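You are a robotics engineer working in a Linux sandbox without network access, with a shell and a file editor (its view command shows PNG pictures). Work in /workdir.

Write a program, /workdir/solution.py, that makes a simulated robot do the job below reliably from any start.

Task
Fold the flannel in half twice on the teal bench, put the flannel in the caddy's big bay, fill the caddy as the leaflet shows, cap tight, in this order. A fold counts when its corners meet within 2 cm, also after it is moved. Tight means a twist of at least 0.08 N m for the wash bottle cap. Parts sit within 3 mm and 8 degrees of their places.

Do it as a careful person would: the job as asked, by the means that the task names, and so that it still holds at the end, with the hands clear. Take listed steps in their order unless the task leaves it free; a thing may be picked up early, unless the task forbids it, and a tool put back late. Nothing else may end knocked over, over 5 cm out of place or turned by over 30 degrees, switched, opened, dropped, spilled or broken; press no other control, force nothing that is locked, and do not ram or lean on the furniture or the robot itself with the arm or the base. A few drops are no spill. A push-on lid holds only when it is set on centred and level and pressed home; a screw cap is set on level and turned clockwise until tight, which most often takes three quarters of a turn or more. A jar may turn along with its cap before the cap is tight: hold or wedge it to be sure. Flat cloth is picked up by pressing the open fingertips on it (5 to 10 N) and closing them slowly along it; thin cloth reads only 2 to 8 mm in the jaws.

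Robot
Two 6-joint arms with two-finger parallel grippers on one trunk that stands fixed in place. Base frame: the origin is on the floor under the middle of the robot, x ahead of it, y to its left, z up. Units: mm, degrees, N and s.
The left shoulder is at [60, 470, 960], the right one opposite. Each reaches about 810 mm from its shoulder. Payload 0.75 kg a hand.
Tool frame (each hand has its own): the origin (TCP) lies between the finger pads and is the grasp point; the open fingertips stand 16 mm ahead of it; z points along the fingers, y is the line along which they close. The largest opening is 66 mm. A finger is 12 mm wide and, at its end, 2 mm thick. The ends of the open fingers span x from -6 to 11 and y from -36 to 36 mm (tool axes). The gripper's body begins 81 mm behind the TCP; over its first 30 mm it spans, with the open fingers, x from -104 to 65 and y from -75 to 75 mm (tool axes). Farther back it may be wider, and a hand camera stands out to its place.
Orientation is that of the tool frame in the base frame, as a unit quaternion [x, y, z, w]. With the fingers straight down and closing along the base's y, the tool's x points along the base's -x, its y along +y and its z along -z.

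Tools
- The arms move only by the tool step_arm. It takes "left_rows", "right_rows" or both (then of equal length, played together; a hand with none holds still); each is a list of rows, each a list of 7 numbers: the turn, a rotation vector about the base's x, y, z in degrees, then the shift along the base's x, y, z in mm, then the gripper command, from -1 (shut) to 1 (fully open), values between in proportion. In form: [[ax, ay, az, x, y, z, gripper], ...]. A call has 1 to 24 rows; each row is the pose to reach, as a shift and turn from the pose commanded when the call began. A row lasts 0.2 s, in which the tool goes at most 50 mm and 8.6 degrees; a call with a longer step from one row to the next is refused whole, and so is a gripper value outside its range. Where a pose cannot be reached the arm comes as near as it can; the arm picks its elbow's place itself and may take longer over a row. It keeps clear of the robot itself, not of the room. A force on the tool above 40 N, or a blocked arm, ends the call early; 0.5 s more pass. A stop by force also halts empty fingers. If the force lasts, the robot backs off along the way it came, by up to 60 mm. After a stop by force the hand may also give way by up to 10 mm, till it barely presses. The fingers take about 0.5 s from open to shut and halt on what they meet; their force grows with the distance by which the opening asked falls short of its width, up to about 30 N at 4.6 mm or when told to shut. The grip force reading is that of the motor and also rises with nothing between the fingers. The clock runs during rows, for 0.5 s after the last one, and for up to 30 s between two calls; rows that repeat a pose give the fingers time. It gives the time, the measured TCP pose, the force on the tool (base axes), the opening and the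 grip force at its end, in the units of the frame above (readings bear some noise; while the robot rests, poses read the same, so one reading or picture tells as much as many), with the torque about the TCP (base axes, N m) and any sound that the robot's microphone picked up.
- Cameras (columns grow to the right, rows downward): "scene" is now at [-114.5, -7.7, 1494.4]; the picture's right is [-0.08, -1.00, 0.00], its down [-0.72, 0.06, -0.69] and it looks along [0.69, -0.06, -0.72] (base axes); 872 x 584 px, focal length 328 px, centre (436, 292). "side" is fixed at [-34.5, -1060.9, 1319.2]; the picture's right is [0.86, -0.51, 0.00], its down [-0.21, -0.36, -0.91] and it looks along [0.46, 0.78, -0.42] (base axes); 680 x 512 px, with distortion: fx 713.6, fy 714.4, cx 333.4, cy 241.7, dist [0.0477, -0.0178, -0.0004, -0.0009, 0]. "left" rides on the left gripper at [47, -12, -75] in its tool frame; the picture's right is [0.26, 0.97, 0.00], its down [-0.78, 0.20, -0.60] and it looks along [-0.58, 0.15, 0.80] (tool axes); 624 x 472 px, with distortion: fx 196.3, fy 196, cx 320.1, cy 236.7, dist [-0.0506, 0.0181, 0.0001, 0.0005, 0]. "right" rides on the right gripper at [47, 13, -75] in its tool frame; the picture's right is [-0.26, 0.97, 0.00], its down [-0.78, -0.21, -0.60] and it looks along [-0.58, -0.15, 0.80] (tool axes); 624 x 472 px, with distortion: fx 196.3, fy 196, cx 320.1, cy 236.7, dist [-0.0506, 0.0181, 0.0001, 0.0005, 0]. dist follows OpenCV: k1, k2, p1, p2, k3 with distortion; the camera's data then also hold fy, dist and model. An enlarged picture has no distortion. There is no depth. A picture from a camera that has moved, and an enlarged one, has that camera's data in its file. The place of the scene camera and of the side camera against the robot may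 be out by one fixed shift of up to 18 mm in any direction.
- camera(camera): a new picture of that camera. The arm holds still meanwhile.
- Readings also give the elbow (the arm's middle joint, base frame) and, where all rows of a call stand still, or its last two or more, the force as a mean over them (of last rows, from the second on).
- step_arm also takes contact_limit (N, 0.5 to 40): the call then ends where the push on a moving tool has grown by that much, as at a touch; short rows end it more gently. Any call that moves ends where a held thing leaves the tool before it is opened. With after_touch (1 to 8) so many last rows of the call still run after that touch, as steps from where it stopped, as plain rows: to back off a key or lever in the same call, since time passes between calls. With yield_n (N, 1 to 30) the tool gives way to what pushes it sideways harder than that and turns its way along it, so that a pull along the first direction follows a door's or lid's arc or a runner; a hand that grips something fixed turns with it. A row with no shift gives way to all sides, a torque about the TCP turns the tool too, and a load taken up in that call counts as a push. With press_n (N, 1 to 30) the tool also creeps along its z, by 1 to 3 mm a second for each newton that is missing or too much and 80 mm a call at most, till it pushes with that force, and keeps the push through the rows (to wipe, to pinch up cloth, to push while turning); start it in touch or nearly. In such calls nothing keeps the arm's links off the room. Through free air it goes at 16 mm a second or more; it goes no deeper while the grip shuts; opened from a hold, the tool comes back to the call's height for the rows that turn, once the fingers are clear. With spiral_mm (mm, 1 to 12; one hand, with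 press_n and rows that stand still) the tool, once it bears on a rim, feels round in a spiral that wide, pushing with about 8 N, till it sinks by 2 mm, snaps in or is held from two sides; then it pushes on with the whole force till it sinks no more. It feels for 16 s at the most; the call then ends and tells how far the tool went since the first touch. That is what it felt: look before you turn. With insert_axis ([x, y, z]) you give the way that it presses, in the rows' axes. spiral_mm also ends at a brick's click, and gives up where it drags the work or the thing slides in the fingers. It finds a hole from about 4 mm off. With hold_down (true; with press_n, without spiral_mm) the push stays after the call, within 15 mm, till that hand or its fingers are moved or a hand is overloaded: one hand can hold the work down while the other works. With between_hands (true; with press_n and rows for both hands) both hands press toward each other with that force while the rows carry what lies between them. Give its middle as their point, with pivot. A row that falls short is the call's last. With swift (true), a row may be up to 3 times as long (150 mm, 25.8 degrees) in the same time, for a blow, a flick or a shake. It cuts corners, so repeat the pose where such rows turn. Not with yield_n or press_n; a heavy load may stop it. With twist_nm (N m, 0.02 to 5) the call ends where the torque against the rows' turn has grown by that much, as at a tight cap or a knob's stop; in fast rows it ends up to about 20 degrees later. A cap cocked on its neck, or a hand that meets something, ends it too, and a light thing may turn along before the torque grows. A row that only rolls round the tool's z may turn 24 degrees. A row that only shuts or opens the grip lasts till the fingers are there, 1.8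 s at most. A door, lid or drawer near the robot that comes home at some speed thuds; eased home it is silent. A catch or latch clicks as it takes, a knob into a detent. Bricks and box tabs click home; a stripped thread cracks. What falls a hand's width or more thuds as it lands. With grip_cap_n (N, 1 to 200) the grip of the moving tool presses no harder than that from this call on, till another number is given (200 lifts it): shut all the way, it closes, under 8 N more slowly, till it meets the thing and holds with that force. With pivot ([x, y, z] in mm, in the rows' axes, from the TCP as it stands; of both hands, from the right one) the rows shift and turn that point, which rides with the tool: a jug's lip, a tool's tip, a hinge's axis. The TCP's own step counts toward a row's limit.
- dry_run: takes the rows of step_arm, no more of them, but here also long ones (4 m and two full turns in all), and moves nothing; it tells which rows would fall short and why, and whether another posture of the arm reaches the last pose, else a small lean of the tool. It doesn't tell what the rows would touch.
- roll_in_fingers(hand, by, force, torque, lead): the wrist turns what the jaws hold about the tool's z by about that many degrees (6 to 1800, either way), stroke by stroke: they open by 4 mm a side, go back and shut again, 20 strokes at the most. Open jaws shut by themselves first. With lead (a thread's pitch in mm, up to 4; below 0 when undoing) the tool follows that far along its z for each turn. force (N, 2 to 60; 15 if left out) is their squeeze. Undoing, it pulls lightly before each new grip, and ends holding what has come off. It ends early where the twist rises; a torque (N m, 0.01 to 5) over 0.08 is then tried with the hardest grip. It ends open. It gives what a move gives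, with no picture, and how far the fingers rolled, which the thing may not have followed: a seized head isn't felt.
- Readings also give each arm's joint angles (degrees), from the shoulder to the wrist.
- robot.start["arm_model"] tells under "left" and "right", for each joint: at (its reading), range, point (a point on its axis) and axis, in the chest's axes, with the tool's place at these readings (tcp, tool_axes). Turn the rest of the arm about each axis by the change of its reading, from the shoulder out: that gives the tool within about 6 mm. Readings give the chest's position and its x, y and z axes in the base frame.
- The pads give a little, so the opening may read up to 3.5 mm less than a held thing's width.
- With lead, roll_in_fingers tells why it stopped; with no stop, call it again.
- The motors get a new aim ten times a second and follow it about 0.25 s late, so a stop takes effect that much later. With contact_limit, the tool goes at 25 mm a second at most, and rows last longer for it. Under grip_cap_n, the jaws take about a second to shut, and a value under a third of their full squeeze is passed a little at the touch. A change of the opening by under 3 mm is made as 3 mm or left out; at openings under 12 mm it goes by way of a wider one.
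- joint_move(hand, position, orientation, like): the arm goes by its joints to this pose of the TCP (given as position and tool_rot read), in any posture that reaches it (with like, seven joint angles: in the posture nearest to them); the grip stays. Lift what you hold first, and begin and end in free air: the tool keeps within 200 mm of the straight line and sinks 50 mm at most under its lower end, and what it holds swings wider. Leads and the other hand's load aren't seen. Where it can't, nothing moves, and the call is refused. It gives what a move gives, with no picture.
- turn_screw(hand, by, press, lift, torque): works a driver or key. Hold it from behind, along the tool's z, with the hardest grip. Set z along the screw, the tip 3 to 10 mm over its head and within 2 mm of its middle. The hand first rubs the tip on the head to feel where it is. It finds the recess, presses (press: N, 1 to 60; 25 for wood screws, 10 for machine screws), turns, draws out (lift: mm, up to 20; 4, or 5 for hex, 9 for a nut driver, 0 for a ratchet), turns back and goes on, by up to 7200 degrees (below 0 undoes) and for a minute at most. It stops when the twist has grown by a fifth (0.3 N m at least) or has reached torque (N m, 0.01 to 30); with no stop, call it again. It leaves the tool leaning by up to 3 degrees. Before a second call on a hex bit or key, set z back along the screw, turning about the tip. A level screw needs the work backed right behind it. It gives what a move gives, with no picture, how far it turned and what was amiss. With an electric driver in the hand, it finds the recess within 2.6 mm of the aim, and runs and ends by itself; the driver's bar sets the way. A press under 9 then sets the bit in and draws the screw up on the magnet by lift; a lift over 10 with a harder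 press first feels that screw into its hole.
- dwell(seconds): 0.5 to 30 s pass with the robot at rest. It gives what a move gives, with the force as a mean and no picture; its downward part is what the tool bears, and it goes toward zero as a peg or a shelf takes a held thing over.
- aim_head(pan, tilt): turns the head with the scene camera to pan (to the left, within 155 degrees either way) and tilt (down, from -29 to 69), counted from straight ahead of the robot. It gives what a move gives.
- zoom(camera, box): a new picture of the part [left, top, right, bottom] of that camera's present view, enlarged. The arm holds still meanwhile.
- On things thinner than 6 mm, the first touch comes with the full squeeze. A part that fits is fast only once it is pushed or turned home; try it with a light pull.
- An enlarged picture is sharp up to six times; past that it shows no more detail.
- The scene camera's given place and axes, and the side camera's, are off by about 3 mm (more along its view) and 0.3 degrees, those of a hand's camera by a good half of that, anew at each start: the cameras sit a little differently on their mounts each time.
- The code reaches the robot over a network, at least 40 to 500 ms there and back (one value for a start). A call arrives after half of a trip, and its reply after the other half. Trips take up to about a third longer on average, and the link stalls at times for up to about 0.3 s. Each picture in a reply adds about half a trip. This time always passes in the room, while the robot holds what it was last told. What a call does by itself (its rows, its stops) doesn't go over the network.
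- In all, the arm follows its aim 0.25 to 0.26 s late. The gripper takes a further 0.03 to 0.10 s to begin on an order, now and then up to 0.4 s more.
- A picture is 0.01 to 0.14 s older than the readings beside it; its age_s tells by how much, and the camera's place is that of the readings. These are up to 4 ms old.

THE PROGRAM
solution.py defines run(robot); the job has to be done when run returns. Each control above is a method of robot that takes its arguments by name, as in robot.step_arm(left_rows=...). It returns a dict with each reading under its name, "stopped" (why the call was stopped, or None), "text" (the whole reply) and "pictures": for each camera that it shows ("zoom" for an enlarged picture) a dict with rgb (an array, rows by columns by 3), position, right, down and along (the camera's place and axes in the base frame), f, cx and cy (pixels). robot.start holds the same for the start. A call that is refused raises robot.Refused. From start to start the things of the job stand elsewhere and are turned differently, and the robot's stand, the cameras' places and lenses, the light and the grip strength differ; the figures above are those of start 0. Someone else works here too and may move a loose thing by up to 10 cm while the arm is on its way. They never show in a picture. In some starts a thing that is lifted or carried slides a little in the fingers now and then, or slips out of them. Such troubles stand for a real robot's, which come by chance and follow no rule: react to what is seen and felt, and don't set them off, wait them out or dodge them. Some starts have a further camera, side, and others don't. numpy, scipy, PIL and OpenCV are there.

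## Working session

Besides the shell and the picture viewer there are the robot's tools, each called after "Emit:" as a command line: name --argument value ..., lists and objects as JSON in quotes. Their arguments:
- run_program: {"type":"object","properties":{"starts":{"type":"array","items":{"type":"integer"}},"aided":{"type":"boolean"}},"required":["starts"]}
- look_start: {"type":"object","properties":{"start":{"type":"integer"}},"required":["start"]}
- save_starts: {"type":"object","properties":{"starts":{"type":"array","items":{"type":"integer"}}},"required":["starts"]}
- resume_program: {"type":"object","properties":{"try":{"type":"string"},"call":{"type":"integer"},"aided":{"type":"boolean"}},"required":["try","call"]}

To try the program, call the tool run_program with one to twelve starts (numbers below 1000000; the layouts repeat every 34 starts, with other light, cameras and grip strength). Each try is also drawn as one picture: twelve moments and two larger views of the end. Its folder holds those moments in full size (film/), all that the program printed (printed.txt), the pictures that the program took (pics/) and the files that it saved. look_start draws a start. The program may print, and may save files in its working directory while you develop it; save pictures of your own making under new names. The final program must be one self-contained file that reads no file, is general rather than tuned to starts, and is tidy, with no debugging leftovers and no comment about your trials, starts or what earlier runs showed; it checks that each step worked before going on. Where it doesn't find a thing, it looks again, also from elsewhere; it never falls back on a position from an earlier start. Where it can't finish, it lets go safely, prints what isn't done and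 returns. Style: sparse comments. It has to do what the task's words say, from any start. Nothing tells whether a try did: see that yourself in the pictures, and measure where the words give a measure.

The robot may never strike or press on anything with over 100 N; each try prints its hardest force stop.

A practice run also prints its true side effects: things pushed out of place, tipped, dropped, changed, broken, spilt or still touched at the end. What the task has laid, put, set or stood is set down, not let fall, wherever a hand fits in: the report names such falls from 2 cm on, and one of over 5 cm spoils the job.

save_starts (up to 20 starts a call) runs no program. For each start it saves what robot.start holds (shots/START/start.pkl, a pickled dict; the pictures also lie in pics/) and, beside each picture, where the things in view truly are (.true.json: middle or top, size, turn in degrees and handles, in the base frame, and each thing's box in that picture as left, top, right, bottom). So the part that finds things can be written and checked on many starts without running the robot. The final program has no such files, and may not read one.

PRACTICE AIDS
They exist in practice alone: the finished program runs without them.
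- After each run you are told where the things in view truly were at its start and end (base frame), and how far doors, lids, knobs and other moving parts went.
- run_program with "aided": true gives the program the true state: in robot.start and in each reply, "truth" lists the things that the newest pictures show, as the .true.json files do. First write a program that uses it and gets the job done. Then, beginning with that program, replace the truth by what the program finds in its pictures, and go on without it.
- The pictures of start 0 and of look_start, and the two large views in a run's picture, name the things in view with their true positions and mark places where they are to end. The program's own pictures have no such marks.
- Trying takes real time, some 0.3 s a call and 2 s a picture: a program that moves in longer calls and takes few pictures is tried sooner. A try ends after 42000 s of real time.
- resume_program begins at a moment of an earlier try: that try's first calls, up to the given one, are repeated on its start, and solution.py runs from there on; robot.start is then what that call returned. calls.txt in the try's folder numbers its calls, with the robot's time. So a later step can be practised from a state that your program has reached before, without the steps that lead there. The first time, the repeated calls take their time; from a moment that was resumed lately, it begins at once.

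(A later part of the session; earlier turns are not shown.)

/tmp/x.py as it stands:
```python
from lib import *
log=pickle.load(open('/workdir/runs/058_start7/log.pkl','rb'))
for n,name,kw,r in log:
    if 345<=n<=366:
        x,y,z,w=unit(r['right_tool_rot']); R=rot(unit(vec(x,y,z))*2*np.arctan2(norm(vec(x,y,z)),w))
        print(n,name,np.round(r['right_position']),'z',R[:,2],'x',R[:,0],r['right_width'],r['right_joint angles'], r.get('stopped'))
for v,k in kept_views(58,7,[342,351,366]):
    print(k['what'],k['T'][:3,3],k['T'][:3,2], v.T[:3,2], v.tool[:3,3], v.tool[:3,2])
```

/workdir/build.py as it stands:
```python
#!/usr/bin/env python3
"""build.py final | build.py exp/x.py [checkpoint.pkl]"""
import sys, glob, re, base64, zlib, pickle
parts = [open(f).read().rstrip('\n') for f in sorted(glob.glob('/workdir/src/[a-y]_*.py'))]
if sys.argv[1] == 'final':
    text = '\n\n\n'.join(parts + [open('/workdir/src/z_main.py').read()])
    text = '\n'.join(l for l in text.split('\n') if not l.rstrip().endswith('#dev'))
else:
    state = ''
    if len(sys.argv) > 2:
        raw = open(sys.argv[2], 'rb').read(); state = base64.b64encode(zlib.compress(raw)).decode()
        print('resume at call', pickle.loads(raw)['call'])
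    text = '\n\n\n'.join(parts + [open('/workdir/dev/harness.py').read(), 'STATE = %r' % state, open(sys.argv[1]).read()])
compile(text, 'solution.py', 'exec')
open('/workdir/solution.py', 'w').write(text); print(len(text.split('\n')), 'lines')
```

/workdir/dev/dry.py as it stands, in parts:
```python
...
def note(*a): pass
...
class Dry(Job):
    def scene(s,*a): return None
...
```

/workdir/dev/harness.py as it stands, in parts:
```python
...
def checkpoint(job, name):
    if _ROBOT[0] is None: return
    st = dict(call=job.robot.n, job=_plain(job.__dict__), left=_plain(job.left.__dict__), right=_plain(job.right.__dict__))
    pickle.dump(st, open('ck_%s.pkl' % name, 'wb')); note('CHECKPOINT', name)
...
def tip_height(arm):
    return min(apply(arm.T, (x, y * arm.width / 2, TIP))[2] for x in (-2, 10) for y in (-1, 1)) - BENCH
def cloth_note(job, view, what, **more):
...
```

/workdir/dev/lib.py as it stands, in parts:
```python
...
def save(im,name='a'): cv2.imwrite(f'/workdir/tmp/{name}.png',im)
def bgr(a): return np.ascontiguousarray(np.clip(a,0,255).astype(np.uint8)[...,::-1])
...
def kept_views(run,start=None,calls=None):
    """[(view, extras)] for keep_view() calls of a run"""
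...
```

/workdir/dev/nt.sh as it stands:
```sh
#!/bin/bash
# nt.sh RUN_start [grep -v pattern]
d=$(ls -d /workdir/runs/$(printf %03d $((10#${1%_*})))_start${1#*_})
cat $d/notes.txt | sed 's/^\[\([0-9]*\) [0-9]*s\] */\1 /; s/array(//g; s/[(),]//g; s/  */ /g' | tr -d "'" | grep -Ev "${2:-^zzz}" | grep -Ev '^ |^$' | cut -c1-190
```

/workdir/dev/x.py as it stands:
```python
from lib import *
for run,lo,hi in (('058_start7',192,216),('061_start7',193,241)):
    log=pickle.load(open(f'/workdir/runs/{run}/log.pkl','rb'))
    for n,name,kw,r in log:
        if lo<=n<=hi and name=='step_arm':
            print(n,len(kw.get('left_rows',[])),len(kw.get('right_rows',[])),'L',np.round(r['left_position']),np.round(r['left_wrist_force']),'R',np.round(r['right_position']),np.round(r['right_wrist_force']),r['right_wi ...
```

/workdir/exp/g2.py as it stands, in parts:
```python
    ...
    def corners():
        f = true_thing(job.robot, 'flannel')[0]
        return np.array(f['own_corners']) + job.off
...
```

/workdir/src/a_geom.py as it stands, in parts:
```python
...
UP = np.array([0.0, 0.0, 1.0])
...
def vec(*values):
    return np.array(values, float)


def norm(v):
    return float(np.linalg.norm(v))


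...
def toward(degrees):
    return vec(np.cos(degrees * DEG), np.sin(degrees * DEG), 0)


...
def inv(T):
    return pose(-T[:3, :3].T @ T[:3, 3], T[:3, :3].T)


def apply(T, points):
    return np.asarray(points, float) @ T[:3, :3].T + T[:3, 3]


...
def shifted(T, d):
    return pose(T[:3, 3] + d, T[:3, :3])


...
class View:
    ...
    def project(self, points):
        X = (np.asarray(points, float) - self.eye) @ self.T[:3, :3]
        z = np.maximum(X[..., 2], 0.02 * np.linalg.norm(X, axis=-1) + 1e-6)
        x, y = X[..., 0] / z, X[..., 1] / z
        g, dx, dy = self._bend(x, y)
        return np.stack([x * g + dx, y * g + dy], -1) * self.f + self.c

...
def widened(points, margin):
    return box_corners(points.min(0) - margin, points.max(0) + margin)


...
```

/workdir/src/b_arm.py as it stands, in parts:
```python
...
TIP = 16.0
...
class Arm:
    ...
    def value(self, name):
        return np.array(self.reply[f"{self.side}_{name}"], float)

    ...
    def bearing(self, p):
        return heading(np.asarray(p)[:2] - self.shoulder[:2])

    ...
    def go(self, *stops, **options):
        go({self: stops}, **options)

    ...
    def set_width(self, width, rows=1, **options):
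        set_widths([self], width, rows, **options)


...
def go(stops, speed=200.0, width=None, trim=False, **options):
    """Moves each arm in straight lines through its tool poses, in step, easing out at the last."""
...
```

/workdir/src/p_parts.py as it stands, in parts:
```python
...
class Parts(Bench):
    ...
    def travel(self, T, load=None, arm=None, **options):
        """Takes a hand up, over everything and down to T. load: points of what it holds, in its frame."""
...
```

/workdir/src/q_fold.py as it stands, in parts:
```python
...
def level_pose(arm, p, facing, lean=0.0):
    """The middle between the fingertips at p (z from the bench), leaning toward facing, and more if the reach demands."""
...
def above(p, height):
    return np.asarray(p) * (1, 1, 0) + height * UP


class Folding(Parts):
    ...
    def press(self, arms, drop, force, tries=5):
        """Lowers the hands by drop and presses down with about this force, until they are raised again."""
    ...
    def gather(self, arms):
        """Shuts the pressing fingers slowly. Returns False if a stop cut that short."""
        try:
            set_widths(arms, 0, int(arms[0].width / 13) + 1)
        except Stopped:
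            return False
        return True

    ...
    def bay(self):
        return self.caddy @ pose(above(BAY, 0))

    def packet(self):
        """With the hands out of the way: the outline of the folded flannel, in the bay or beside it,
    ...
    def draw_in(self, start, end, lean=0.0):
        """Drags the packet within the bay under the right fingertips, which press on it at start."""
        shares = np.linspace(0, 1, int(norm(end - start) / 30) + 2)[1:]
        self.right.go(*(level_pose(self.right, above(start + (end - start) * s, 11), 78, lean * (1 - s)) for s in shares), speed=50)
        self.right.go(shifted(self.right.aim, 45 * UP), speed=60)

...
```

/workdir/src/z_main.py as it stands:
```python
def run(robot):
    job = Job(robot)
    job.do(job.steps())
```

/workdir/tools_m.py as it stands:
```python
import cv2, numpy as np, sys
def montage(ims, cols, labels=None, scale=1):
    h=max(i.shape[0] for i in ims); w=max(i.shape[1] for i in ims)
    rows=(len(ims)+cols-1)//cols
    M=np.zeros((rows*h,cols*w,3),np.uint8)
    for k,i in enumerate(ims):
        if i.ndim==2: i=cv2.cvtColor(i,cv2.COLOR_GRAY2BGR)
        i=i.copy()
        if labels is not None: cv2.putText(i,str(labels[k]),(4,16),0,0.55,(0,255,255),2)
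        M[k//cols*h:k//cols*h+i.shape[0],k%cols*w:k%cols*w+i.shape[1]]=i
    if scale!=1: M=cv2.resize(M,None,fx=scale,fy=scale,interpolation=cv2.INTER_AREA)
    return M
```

View /workdir/tmp/a.png

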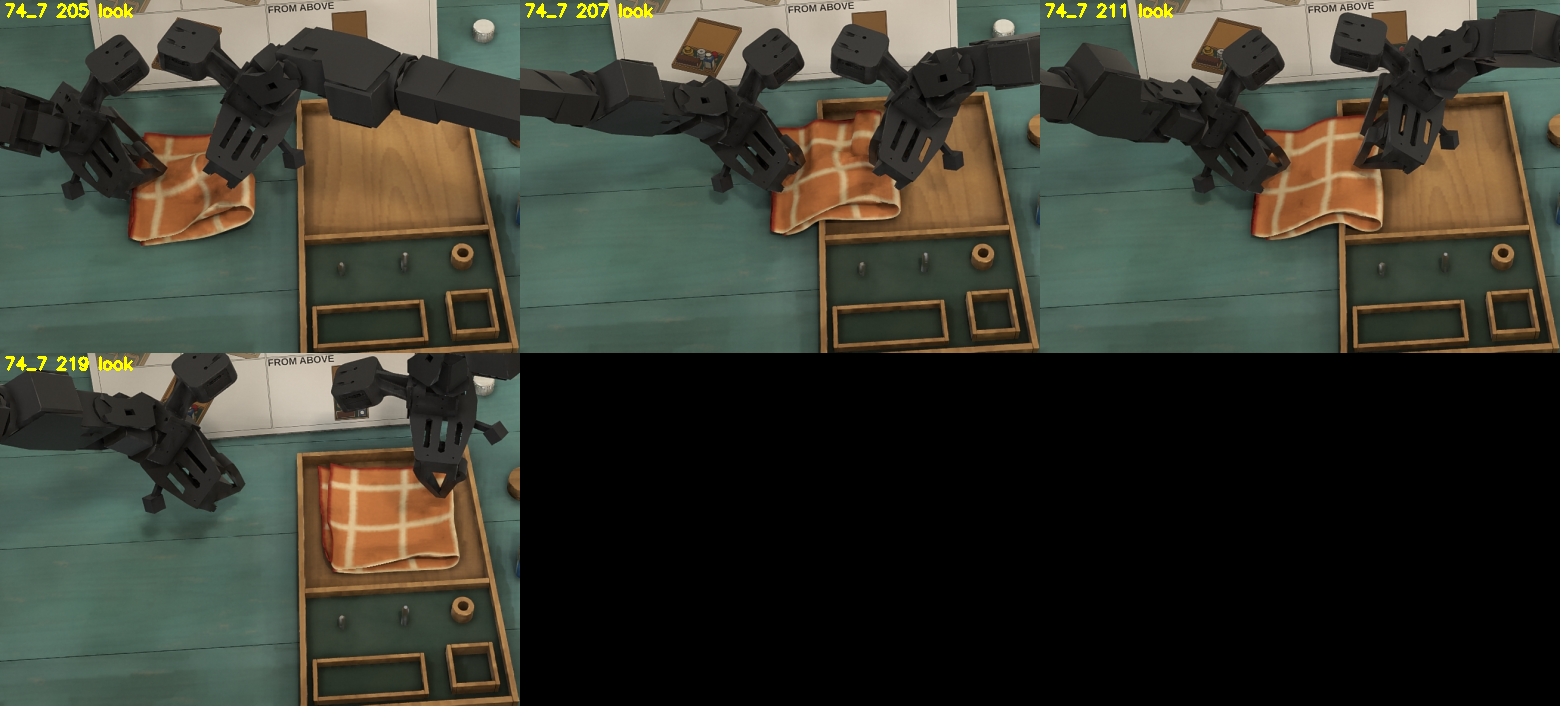

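```bash
cd /workdir/dev; cat kv2.py; cat lib.py | head -60
```

```text
# kv2.py cols width RUN_start:call,call ... [crop=x0,y0,x1,y1 fractions]
from lib import *
cols,w=int(sys.argv[1]),int(sys.argv[2]); ims=[];names=[]
for a in sys.argv[3:]:
    rs,sel=a.split(':'); r,s=rs.split('_'); sel=sel.split(',')
    calls=[int(x) for x in sel if x.isdigit()] or None; whats=[x for x in sel if not x.isdigit()]
    for v,k in kept_views(int(r),int(s),calls):
        if whats and k.get('what') not in whats: continue
        im=bgr(v.rgb); ims.append(cv2.resize(im,(w,int(w*.68)),interpolation=cv2.INTER_AREA)); names.append(rs+' '+k['file'][-7:-4]+' '+str(k.get('what')))
save(montage(ims,cols,names,1.0)); print(len(ims))
import sys,glob,os,json,pickle,time
sys.path.insert(0,'/workdir')
from tools_m import montage
for _f in sorted(glob.glob('/workdir/src/[a-y]_*.py')): exec(compile(open(_f).read(),_f,'exec'))
np.set_printoptions(linewidth=200,suppress=True,precision=2)
def load_pic(path):
    d=json.load(open(path[:-4]+'.json')); d['rgb']=np.ascontiguousarray(cv2.imread(path)[...,::-1]); return d
def shot(k): return pickle.load(open(f'/workdir/shots/{k}/start.pkl','rb'))
def truth(k):
    T={}
    for f in glob.glob(f'/workdir/shots/{k}/pics/*.true.json'):
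        for th in json.load(open(f))['things']: T[(th['name'],tuple(th.get('centre',th.get('top'))))]=th
    return list(T.values())
def save(im,name='a'): cv2.imwrite(f'/workdir/tmp/{name}.png',im)
def bgr(a): return np.ascontiguousarray(np.clip(a,0,255).astype(np.uint8)[...,::-1])
def dots(view,px,K=2,box=None,im=None,col=(255,255,255)):
    box=np.array(box if box is not None else [0,0,*view.size]).astype(int)
    if im is None: im=cv2.resize(bgr(view.rgb[box[1]:box[3],box[0]:box[2]]),None,fx=K,fy=K,interpolation=cv2.INTER_CUBIC)
    for u in px: cv2.circle(im,tuple(int(a) for a in (u-box[:2]+.5)*K),1,col,-1)
    return im
def note(*a): print(*a)
def load_log(run):
    d=glob.glob(f'/workdir/runs/{run:03d}_*')[0]
    return d,pickle.load(open(d+'/log.pkl','rb'))
def keep_view(*a,**k): pass
def checkpoint(*a): pass
def cloth_note(*a,**k): pass
class Fake:
    pass
def run_dir(run,start=None): return sorted(glob.glob(f'/workdir/runs/{run:03d}_*'+('start%d'%start if start is not None else '')))[0]
def kept_views(run,start=None,calls=None):
    """[(view, extras)] for keep_view() calls of a run"""
    d=run_dir(run,start); pics={}
    for f in glob.glob(d+'/pics/*.png'):
        j=json.load(open(f[:-4]+'.json')); pics[f]=j
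    out=[]
    for f in sorted(glob.glob(d+'/view_*.pkl')):
        if calls is not None and int(f[-7:-4]) not in calls: continue
        k=pickle.load(open(f,'rb')); v=View.__new__(View); v.__dict__.update(k.pop('view')[1])
        if 'jpg' in v.__dict__:
            import zlib
            v.rgb=cv2.imdecode(v.__dict__.pop('jpg'),1); v.hidden=np.unpackbits(np.frombuffer(zlib.decompress(v.hidden),np.uint8))[:v.rgb[...,0].size].reshape(v.rgb.shape[:2])>0
        if 'rgb' not in v.__dict__:
            g=min(pics,key=lambda g:norm(np.array(pics[g]['position'])-v.told[:3,3])+abs(pics[g]['f']-v.f[0])+abs(pics[g]['cx']-.5-v.c[0]))
            v.rgb=np.ascontiguousarray(cv2.imread(g)[...,::-1])
        if 'hidden' not in v.__dict__: v.hidden=np.zeros(v.rgb.shape[:2],bool)
        k['file']=f; out.append((v,k))
    return out
```

```bash
cd /workdir/dev; cat > top.py <<'E'
"""top.py cols RUN_start:calls|whats ...: plan views (z=12) aligned on true corner B, 2 px/mm, with a 20 mm scale"""
from lib import *
cols=int(sys.argv[1]); ims=[];names=[]
for a in sys.argv[2:]:
    rs,sel=a.split(':'); r,s=rs.split('_'); sel=sel.split(',')
    calls=[int(x) for x in sel if x.isdigit()] or None; whats=[x for x in sel if not x.isdigit()]
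    for v,k in kept_views(int(r),int(s),calls):
        if whats and k.get('what') not in whats: continue
        t=[t for t in k.get('truth') or [] if t['name']=='flannel'][0]; P=np.array(t['own_corners']); B=P[3]
        K=2; ys=B[1]+35-np.arange(0,220*K)/K; xs=B[0]+35-np.arange(0,220*K)/K
        X,Y=np.meshgrid(xs,ys,indexing='ij'); pts=np.stack([X,Y,np.full(X.shape,B[2]+8)],-1)
        px=v.project(pts).astype(np.float32); im=cv2.remap(bgr(v.rgb),px[...,0],px[...,1],cv2.INTER_CUBIC)
        for i in range(0,200,20): cv2.line(im,((35+i)*K,220*K-12),((35+i)*K,220*K),(255,255,255),1)
        for p,c in zip(P,[(0,255,0),(255,255,0),(255,0,255),(255,255,255)]): cv2.circle(im,(int((B[1]+35-p[1])*K),int((B[0]+35-p[0])*K)),2,c,-1)
        ims.append(im); names.append(rs+' '+k['file'][-7:-4])
save(montage(ims,cols,names,1.0))
E
python3 top.py 3 74_7:192,211,219
```

```text
(no output)
```

View /workdir/tmp/a.png

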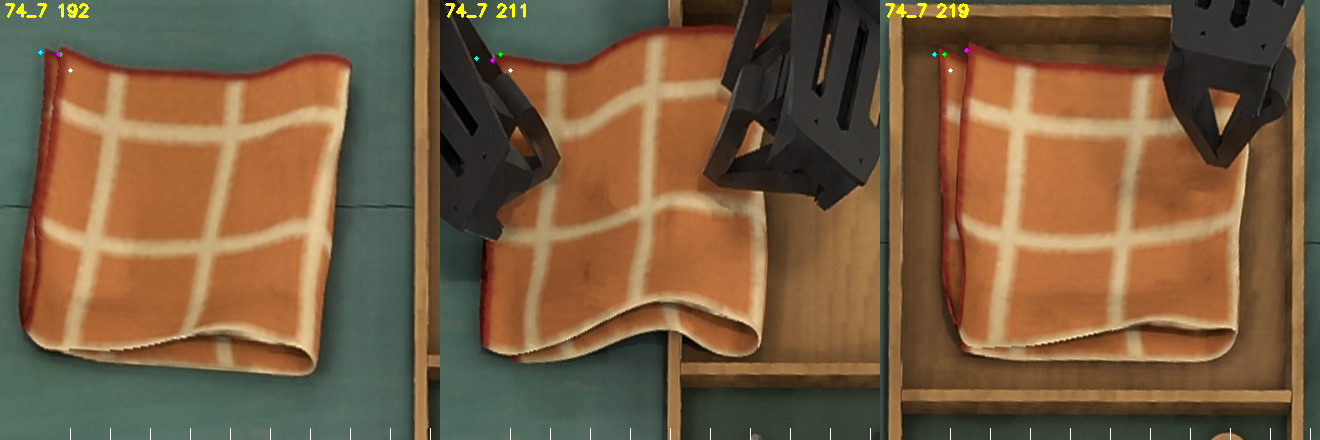

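```bash
cd /workdir; cat > exp/v2.py <<'E'
V = dict(inset=12, width=42, force=6, pin=128, lift=52, back=20, press=72, rforce=12, stage=0)

def snap(job, what='look'):
    cloth_note(job, job.scene(widened(apply(job.bay, [(0, 100, 0)]), 130)), what)

def cross(self, outline):
    left, right = self.hands
    ahead, inward = toward(outline.yaw), toward(outline.yaw + 90)
    pin, crease = outline.corners[3] - 36 * ahead - 26 * inward, outline.corners[1:3].mean(0) + V['inset'] * inward
    way = self.bay[:3, 1] * (V['pin'] - apply(inv(self.bay), pin)[1])
    pin = pin - ahead * np.clip(1.4 * (norm((pin + way - left.shoulder)[:2]) - 718), 0, 40)
    facings = {left: left.bearing(pin + way) - 10, right: right.bearing(crease) + 10}

    def at(arm, p, height):
        return level_pose(arm, above(p, height), facings[arm], 38 if arm is left else 30)

    self.travel(at(left, pin, 50), arm=left, width=30)
    self.travel(at(right, crease, 50), arm=right, width=V['width'])
    go({left: [at(left, pin, 16)], right: [at(right, crease, 15)]}, speed=60, trim=True)
    self.press(self.hands, 13, 6, 3)
    self.gather([right])
    right.go(at(right, crease + 8 * inward, 30), at(right, crease + 20 * inward, V['lift']), speed=50)
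    note('  crease', right.width)
    go({left: [at(left, pin + way * s, 3) for s in (0.55, 1)],
        right: [at(right, crease + way * s + slack * inward, height) for s, slack, height in ((0.55, 20, V['lift']), (1, 12, 30))]}, speed=50)
    right.set_width(42, 3)
    self.dev_x = apply(inv(self.bay), crease)[0] + 12
    start = apply(self.bay, (self.dev_x, V['press'], 0))
    right.go(shifted(right.aim, 22 * UP), speed=60)
    go({left: [at(left, pin + way + V['back'] * inward, 3)], right: [level_pose(right, above(start, 45), 78, 37)]}, speed=50)
    snap(self)
    checkpoint(self, 'draped')

def finish(self):
    left, right = self.hands
    start, end = apply(self.bay, (self.dev_x, V['press'], 0)), apply(self.bay, (12, -58, 0))
    right.go(level_pose(right, above(start, 25), 78, 37), speed=50, trim=True)
    self.press([right], 14, V['rforce'], 3)
    left.go(shifted(left.aim, 50 * UP), speed=60)
    snap(self)
    for s in (0.2, 0.45, 0.7, 1):
        right.go(level_pose(right, above(start + (end - start) * s, 11), 78, 37 * (1 - s)), speed=50)
        note('   f', right.value('wrist_force'), tip_height(right)); snap(self)
    right.go(shifted(right.aim, 45 * UP), speed=60)
    snap(self)

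def experiment(job):
    if not V['stage']:
        outline, _ = job.packet()
        cross(job, outline)
    finish(job)
E
./build.py exp/v2.py runs/058_start7/ck_beside.pkl
```

```text
resume at call 191
2284 lines
```

Emit:
resume_program --try "058_start7" --call 191 --aided true

```text
start 7: the program ran to its end; ended at 379 s after 30 calls; force stops 0; side effects: none; picture: runs/075_start7/film.png
truly, at the start (base frame, mm): flannel middle [402.0, 266.0, 741.0], its own corners [[246.0, 423.0, 741.0], [245.0, 121.0, 741.0], [549.0, 115.0, 741.0], [549.0, 417.0, 743.0]], 100% lying open; teal bench top [520.0, 80.0, 740.0], turned -90.0 degrees; caddy's big bay top [451.0, -70.0, 748.0], turned -90.0 degrees; velvet record brush middle [242.0, -269.0, 758.0], turned -115.0 degrees; record wash bottle middle [383.0, -223.0, 780.0], turned -107.0 degrees; record weight middle [517.0, -308.0, 758.0], turned -141.0 degrees; spindle adapter middle [575.0, -392.0, 749.0], turned -51.0 degrees; spindle adapter middle [320.0, -273.0, 749.0], turned -163.0 degrees; stylus brush middle [401.0, -404.0, 760.0], turned 43.0 degrees; wash bottle cap middle [670.0, -215.0, 749.0], turned -3.0 degrees; brush stand middle [495.0, -235.0, 749.0], turned 180.0 degrees; record care caddy middle [385.0, -70.0, 761.0], turned -90.0 degrees
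truly, at the end (base frame, mm): flannel middle [454.0, -83.0, 753.0], its own corners [[532.0, -15.0, 751.0], [532.0, -10.0, 759.0], [533.0, -26.0, 761.0], [522.0, -19.0, 749.0]], 27% lying open; teal bench top [520.0, 80.0, 740.0], turned -90.0 degrees; caddy's big bay top [451.0, -71.0, 748.0], turned -90.0 degrees; velvet record brush middle [242.0, -269.0, 758.0], turned -115.0 degrees; record wash bottle middle [383.0, -223.0, 780.0], turned -107.0 degrees; record weight middle [517.0, -308.0, 758.0], turned -141.0 degrees; spindle adapter middle [575.0, -392.0, 749.0], turned -51.0 degrees; spindle adapter middle [320.0, -273.0, 749.0], turned -163.0 degrees; stylus brush middle [401.0, -404.0, 760.0], turned 43.0 degrees; wash bottle cap middle [670.0, -215.0, 749.0], turned -3.0 degrees; brush stand middle [495.0, -235.0, 749.0], turned 180.0 degrees; record care caddy middle [385.0, -71.0, 761.0], turned -90.0 degrees; leaflet middle [698.0, 66.0, 873.0], turned -88.0 degrees
```

```bash
cd /workdir/dev; python3 corners.py 075_7; ./nt.sh 075_7 'settle|TRUE'; python3 top.py 4 75_7:look
```

```text
== 075_7
192 packet    A[ 7 6 2]        D[ 7 16 10]      C[ 7 7 12]       zB 1 max 20 (2d 17)
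205 look      A[ 7 7 2]        D[ 5 16 5]       C[ 8 5 6]        zB 1 max 17 (2d 17)
211 look      A[ 7 6 1]        D[ 5 15 9]       C[ 9 2 6]        zB 1 max 18 (2d 16)
213 look      A[ 7 6 0]        D[ 6 15 3]       C[ 9 2 12]       zB 1 max 16 (2d 16)
215 look      A[ 10 4 2]       D[ 8 11 9]       C[ 11 -6 16]     zB 21 max 21 (2d 17)
217 look      A[ 10 2 9]       D[ 10 5 18]      C[ 13 -7 11]     zB 10 max 21 (2d 14)
219 look      A[ 10 4 2]       D[ 9 9 10]       C[ 12 -7 12]     zB 9 max 19 (2d 16)
221 look      A[ 10 5 2]       D[ 9 10 10]      C[ 11 -6 12]     zB 9 max 18 (2d 16)
192 follow 0.92 903 [-0.05 0. 0.02 -0.02 0.02 0. ]
192 packet 0.5005136 [[-73.0 298.0] [-92.0 157.0] [60.0 137.0] [65.0 286.0]] [159.79 151.73] -5.51 70.66
196 press [left 2.1 push 6.0 f 4.1 [-4.5 2.7] right 1.7 push 6.0 f 4.1 [-5.5 -8.7]]
197 press [left 2.0 push 7.9 f 6.9 [-3.7 1.6] right 1.3 push 7.9 f 3.5 [-4.1 -5.1]]
198 press [right 1.0 push 10.4 f 3.7 [-5.1 -6.8]]
200 crease 2.70
205 CHECKPOINT draped
207 press [right 9.1 push 12.0 f 5.2 [-4.3 -3.8]]
208 press [right 8.7 push 18.8 f 8.4 [-1.3 -1. ]]
209 press [right 8.5 push 22.4 f 9.4 [-0.5 -1.3]]
212 f [-1.9 0.3 5.4] 8.38
214 f [-1.2 1.2 4. ] 8.56
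216 f [-5.4 -0.3 12. ] 8.30
218 f [-5.1 -0.6 11.1] 8.78
221 END wall 180.25 cpu 2.08
```

View /workdir/tmp/a.png

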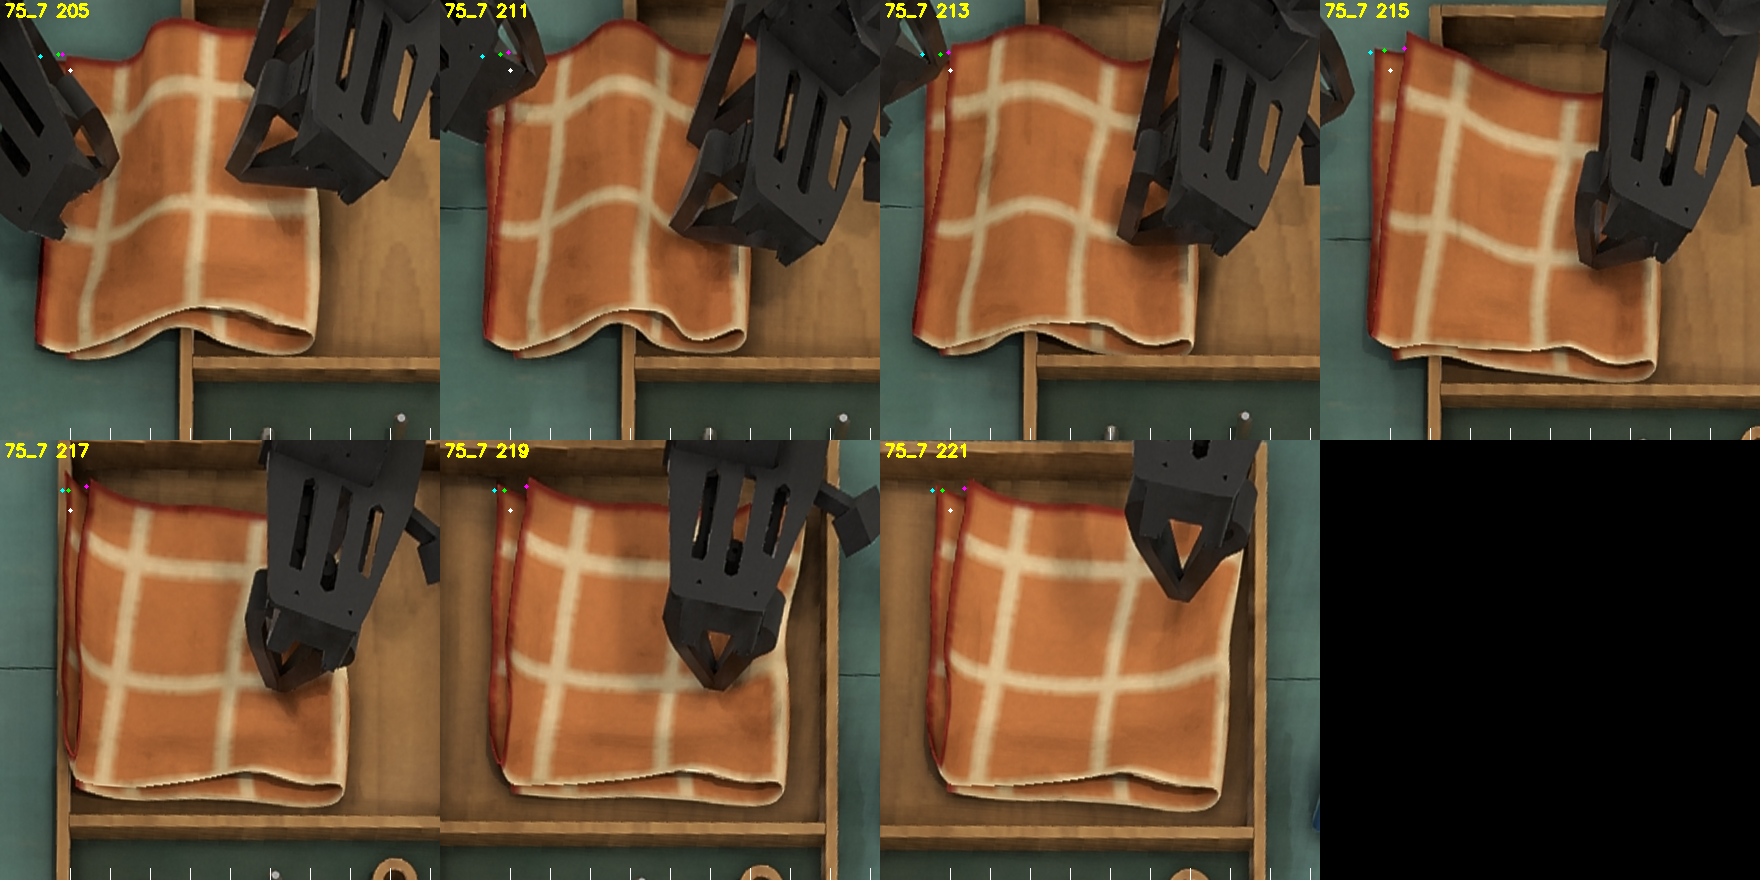

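```bash
cd /workdir; cat > exp/v3.py <<'E'
def snap(job, what='look'):
    cloth_note(job, job.scene(widened(apply(job.bay, [(0, 170, 0)]), 130)), what)

def experiment(job):
    left, right = job.hands
    right.go(shifted(right.aim, vec(0, -80, 40)))
    snap(job)
    left.go(shifted(left.aim, vec(0, 115, 0)), speed=50)
    snap(job)
    left.go(shifted(left.aim, vec(0, 0, 60)), speed=50)
    left.go(shifted(left.aim, vec(0, 80, 40)))
    snap(job)
    p = apply(job.bay, (job.dev_x, 165, 0))
    job.travel(level_pose(right, above(p, 50), 78, 37), arm=right, width=42)
    right.go(level_pose(right, above(p, 25), 78, 37), speed=50, trim=True)
    job.press([right], 22, 6, 3)
    snap(job)
    right.go(level_pose(right, above(p - vec(0, 15, 0), 3), 78, 37), speed=50)
    right.go(shifted(right.aim, vec(0, 0, 60)), speed=50)
    right.go(shifted(right.aim, vec(0, -80, 10)))
    snap(job)
E
./build.py exp/v3.py runs/075_start7/ck_draped.pkl
```

```text
resume at call 205
2254 lines
```

Emit:
resume_program --try "075_start7" --call 205 --aided true

```text
start 7: the program ran to its end; ended at 387 s after 17 calls; force stops 0; side effects: none; picture: runs/076_start7/film.png
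truly, at the start (base frame, mm): flannel middle [402.0, 266.0, 741.0], its own corners [[246.0, 423.0, 741.0], [245.0, 121.0, 741.0], [549.0, 115.0, 741.0], [549.0, 417.0, 743.0]], 100% lying open; teal bench top [520.0, 80.0, 740.0], turned -90.0 degrees; caddy's big bay top [451.0, -70.0, 748.0], turned -90.0 degrees; velvet record brush middle [242.0, -269.0, 758.0], turned -115.0 degrees; record wash bottle middle [383.0, -223.0, 780.0], turned -107.0 degrees; record weight middle [517.0, -308.0, 758.0], turned -141.0 degrees; spindle adapter middle [575.0, -392.0, 749.0], turned -51.0 degrees; spindle adapter middle [320.0, -273.0, 749.0], turned -163.0 degrees; stylus brush middle [401.0, -404.0, 760.0], turned 43.0 degrees; wash bottle cap middle [670.0, -215.0, 749.0], turned -3.0 degrees; brush stand middle [495.0, -235.0, 749.0], turned 180.0 degrees; record care caddy middle [385.0, -70.0, 761.0], turned -90.0 degrees
truly, at the end (base frame, mm): flannel middle [444.0, 128.0, 745.0], its own corners [[520.0, 194.0, 742.0], [519.0, 203.0, 751.0], [520.0, 191.0, 753.0], [512.0, 189.0, 741.0]], 27% lying open; teal bench top [520.0, 80.0, 740.0], turned -90.0 degrees; caddy's big bay top [451.0, -71.0, 748.0], turned -90.0 degrees; velvet record brush middle [242.0, -269.0, 758.0], turned -115.0 degrees; record wash bottle middle [383.0, -223.0, 780.0], turned -107.0 degrees; record weight middle [517.0, -308.0, 758.0], turned -141.0 degrees; spindle adapter middle [575.0, -392.0, 749.0], turned -51.0 degrees; spindle adapter middle [320.0, -273.0, 749.0], turned -163.0 degrees; stylus brush middle [401.0, -404.0, 760.0], turned 43.0 degrees; wash bottle cap middle [670.0, -215.0, 749.0], turned -3.0 degrees; record care caddy middle [385.0, -71.0, 761.0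], turned -90.0 degrees; brush stand middle [495.0, -235.0, 749.0], turned 180.0 degrees; leaflet middle [698.0, 66.0, 873.0], turned -88.0 degrees
```

```bash
cd /workdir/dev; python3 corners.py 076_7; ./nt.sh 076_7 'settle|TRUE'; python3 top.py 3 75_7:192 76_7:look
```

```text
== 076_7
207 look      A[ 7 6 2]        D[ 5 15 5]       C[ 7 5 6]        zB 1 max 16 (2d 16)
209 look      A[ 8 6 2]        D[ 6 14 5]       C[ 8 5 7]        zB 1 max 16 (2d 16)
212 look      A[ 8 5 1]        D[ 6 13 10]      C[ 8 2 12]       zB 1 max 18 (2d 15)
218 look      A[ 8 7 1]        D[ 7 14 10]      C[ 8 4 11]       zB 1 max 19 (2d 16)
222 look      A[ 8 5 1]        D[ 6 14 10]      C[ 8 2 12]       zB 1 max 19 (2d 16)
215 press [right 1.0 push 6.0 f 3.3 [-6. -7.6]]
216 press [right 0.7 push 8.7 f 4.2 [-7.7 -7.5]]
217 press [right 0.5 push 10.5 f 2.2 [-2.6 -1.2]]
222 END wall 48.91 cpu 1.22
```

View /workdir/tmp/a.png

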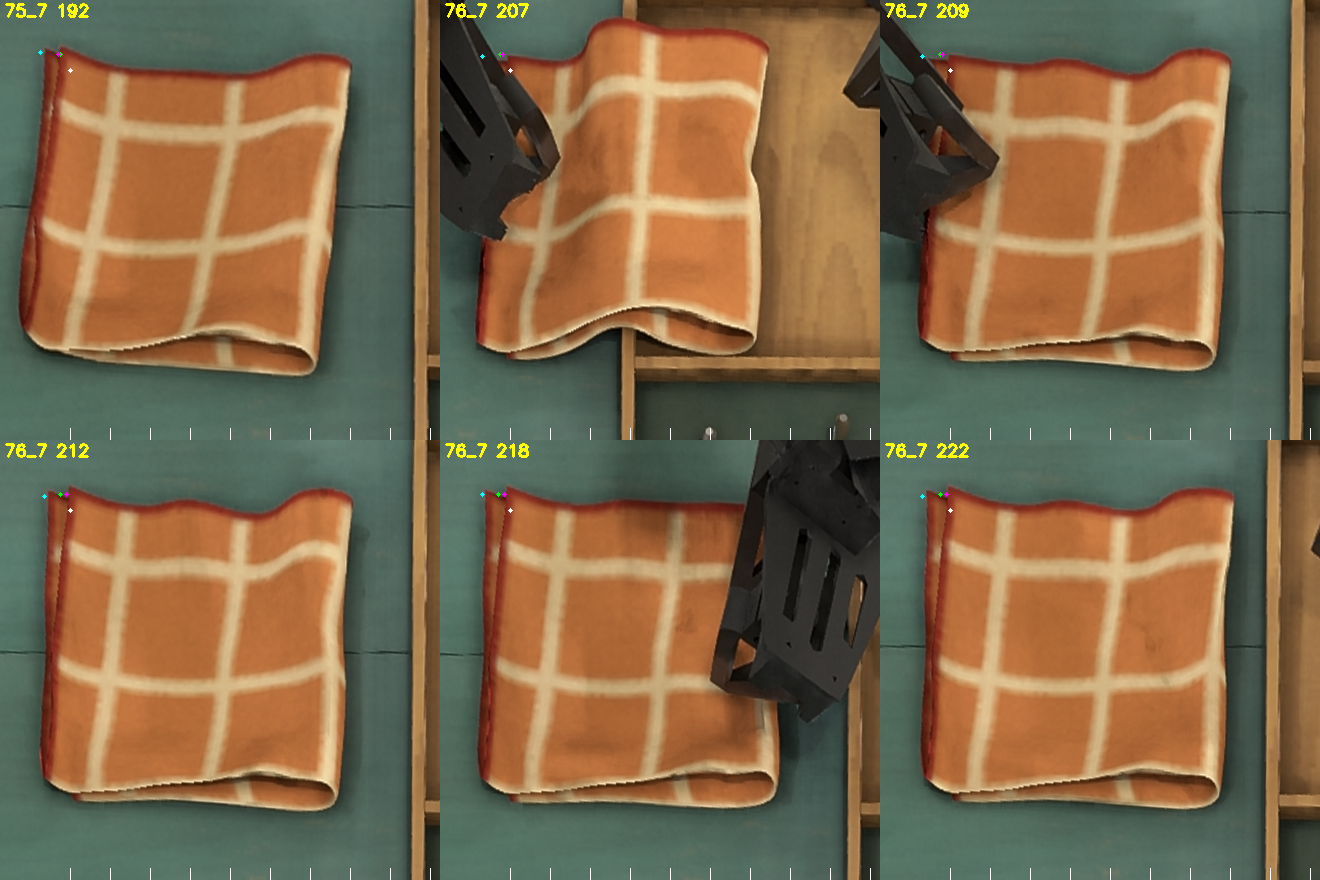

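```bash
cd /workdir; cat > exp/v4.py <<'E'
V = dict(push=37, press=84, rforce=7, stroke=0, width=42)

def snap(job, what='look'):
    cloth_note(job, job.scene(widened(apply(job.bay, [(0, 100, 0)]), 130)), what)

def experiment(self):
    left, right = self.hands
    start, end = apply(self.bay, (self.dev_x, V['press'], 0)), apply(self.bay, (12, -58, 0))
    if V['push']:
        left.go(shifted(left.aim, vec(0, -V['push'], 0)), speed=40)
        note('pin', [apply(inv(self.bay), apply(left.T, (4, s * left.width / 2, TIP))) for s in (-1, 1)])
        snap(self)
    right.go(level_pose(right, above(start - vec(0, V['stroke'], 0), 45), 78, 37), speed=50, width=V['width'])
    right.go(level_pose(right, above(start - vec(0, V['stroke'], 0), 34), 78, 37), speed=50, trim=True)
    right.go(level_pose(right, above(start, 14), 78, 37), speed=30)
    self.press([right], 3, V['rforce'], 3)
    note('tips', [apply(inv(self.bay), apply(right.T, (4, s * right.width / 2, TIP))) for s in (-1, 1)])
    snap(self)
    left.go(shifted(left.aim, 50 * UP), speed=60)
    self.draw_in(start, end, 37)
    snap(self)
E
./build.py exp/v4.py runs/075_start7/ck_draped.pkl
```

```text
resume at call 205
2254 lines
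```

Emit:
resume_program --try "075_start7" --call 205 --aided true

```text
start 7: the program ran to its end; ended at 379 s after 11 calls; force stops 0; side effects: none; picture: runs/077_start7/film.png
truly, at the start (base frame, mm): flannel middle [402.0, 266.0, 741.0], its own corners [[246.0, 423.0, 741.0], [245.0, 121.0, 741.0], [549.0, 115.0, 741.0], [549.0, 417.0, 743.0]], 100% lying open; teal bench top [520.0, 80.0, 740.0], turned -90.0 degrees; caddy's big bay top [451.0, -70.0, 748.0], turned -90.0 degrees; velvet record brush middle [242.0, -269.0, 758.0], turned -115.0 degrees; record wash bottle middle [383.0, -223.0, 780.0], turned -107.0 degrees; record weight middle [517.0, -308.0, 758.0], turned -141.0 degrees; spindle adapter middle [575.0, -392.0, 749.0], turned -51.0 degrees; spindle adapter middle [320.0, -273.0, 749.0], turned -163.0 degrees; stylus brush middle [401.0, -404.0, 760.0], turned 43.0 degrees; wash bottle cap middle [670.0, -215.0, 749.0], turned -3.0 degrees; brush stand middle [495.0, -235.0, 749.0], turned 180.0 degrees; record care caddy middle [385.0, -70.0, 761.0], turned -90.0 degrees
truly, at the end (base frame, mm): flannel middle [462.0, -102.0, 753.0], its own corners [[539.0, -30.0, 751.0], [535.0, -25.0, 759.0], [537.0, -43.0, 762.0], [529.0, -34.0, 749.0]], 26% lying open; teal bench top [520.0, 80.0, 740.0], turned -90.0 degrees; caddy's big bay top [452.0, -76.0, 748.0], turned -91.0 degrees; velvet record brush middle [242.0, -269.0, 758.0], turned -115.0 degrees; record wash bottle middle [383.0, -223.0, 780.0], turned -107.0 degrees; record weight middle [517.0, -308.0, 758.0], turned -141.0 degrees; spindle adapter middle [575.0, -392.0, 749.0], turned -51.0 degrees; spindle adapter middle [320.0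, -273.0, 749.0], turned -163.0 degrees; stylus brush middle [401.0, -404.0, 760.0], turned 43.0 degrees; wash bottle cap middle [670.0, -215.0, 749.0], turned -3.0 degrees; brush stand middle [495.0, -235.0, 749.0], turned 180.0 degrees; record care caddy middle [385.0, -74.0, 761.0], turned -91.0 degrees; leaflet middle [698.0, 66.0, 873.0], turned -88.0 degrees
```

```bash
cd /workdir; sed -i '1s/.*/V = dict(push=0, press=80, rforce=7, stroke=28, width=42)/' exp/v4.py; ./build.py exp/v4.py runs/075_start7/ck_draped.pkl
```

```text
resume at call 205
2254 lines
```

Emit:
resume_program --try "075_start7" --call 205 --aided true

```text
start 7: the program ran to its end; ended at 380 s after 11 calls; force stops 0; side effects: none; picture: runs/078_start7/film.png
truly, at the start (base frame, mm): flannel middle [402.0, 266.0, 741.0], its own corners [[246.0, 423.0, 741.0], [245.0, 121.0, 741.0], [549.0, 115.0, 741.0], [549.0, 417.0, 743.0]], 100% lying open; teal bench top [520.0, 80.0, 740.0], turned -90.0 degrees; caddy's big bay top [451.0, -70.0, 748.0], turned -90.0 degrees; velvet record brush middle [242.0, -269.0, 758.0], turned -115.0 degrees; record wash bottle middle [383.0, -223.0, 780.0], turned -107.0 degrees; record weight middle [517.0, -308.0, 758.0], turned -141.0 degrees; spindle adapter middle [575.0, -392.0, 749.0], turned -51.0 degrees; spindle adapter middle [320.0, -273.0, 749.0], turned -163.0 degrees; stylus brush middle [401.0, -404.0, 760.0], turned 43.0 degrees; wash bottle cap middle [670.0, -215.0, 749.0], turned -3.0 degrees; brush stand middle [495.0, -235.0, 749.0], turned 180.0 degrees; record care caddy middle [385.0, -70.0, 761.0], turned -90.0 degrees
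truly, at the end (base frame, mm): flannel middle [459.0, -85.0, 753.0], its own corners [[539.0, -22.0, 750.0], [538.0, -13.0, 759.0], [539.0, -28.0, 761.0], [530.0, -29.0, 749.0]], 27% lying open; teal bench top [520.0, 80.0, 740.0], turned -90.0 degrees; caddy's big bay top [451.0, -71.0, 748.0], turned -90.0 degrees; velvet record brush middle [242.0, -269.0, 758.0], turned -115.0 degrees; record wash bottle middle [383.0, -223.0, 780.0], turned -107.0 degrees; record weight middle [517.0, -308.0, 758.0], turned -141.0 degrees; spindle adapter middle [575.0, -392.0, 749.0], turned -51.0 degrees; spindle adapter middle [320.0, -273.0, 749.0], turned -163.0 degrees; stylus brush middle [401.0, -404.0, 760.0], turned 43.0 degrees; wash bottle cap middle [670.0, -215.0, 749.0], turned -3.0 degrees; brush stand middle [495.0, -235.0, 749.0], turned 180.0 degrees; record care caddy middle [385.0, -71.0, 761.0], turned -90.0 degrees; leaflet middle [698.0, 66.0, 873.0], turned -88.0 degrees
```

```bash
cd /workdir/dev; python3 corners.py 077_7 078_7; ./nt.sh 077_7 'settle|TRUE'; ./nt.sh 078_7 'settle|TRUE'; python3 top.py 3 77_7:look 78_7:look
```

```text
== 077_7
207 look      A[ 6 7 2]        D[ 3 16 5]       C[ 5 6 11]       zB 1 max 17 (2d 17)
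212 look      A[ 6 8 1]        D[ 3 16 5]       C[ 4 7 12]       zB 1 max 17 (2d 17)
216 look      A[ 10 4 2]       D[ 6 9 10]       C[ 8 -9 13]      zB 9 max 18 (2d 18)
== 078_7
212 look      A[ 7 6 1]        D[ 5 16 5]       C[ 7 5 7]        zB 1 max 17 (2d 17)
216 look      A[ 8 8 1]        D[ 6 17 10]      C[ 9 2 12]       zB 9 max 20 (2d 18)
206 pin [[ 21.75 109.58 5.56] [ 45.87 127.09 5.58]]
211 press [right 19.5 push 7.0 f 9.6 [ -6. -10.4]]
211 tips [[22.91 79.42 23.6 ] [-18.34 88.3 23.16]]
216 END wall 72.35 cpu 0.90
209 press [right 10.1 push 7.0 f 2.9 [-3.6 -4.8]]
210 press [right 9.3 push 11.1 f 4.5 [-4.6 -6.9]]
211 press [right 9.2 push 13.6 f 4.8 [-0.7 -4.2]]
211 tips [[17.71 74.83 13.06] [-23.13 83.26 12.84]]
216 END wall 65.17 cpu 0.75
```

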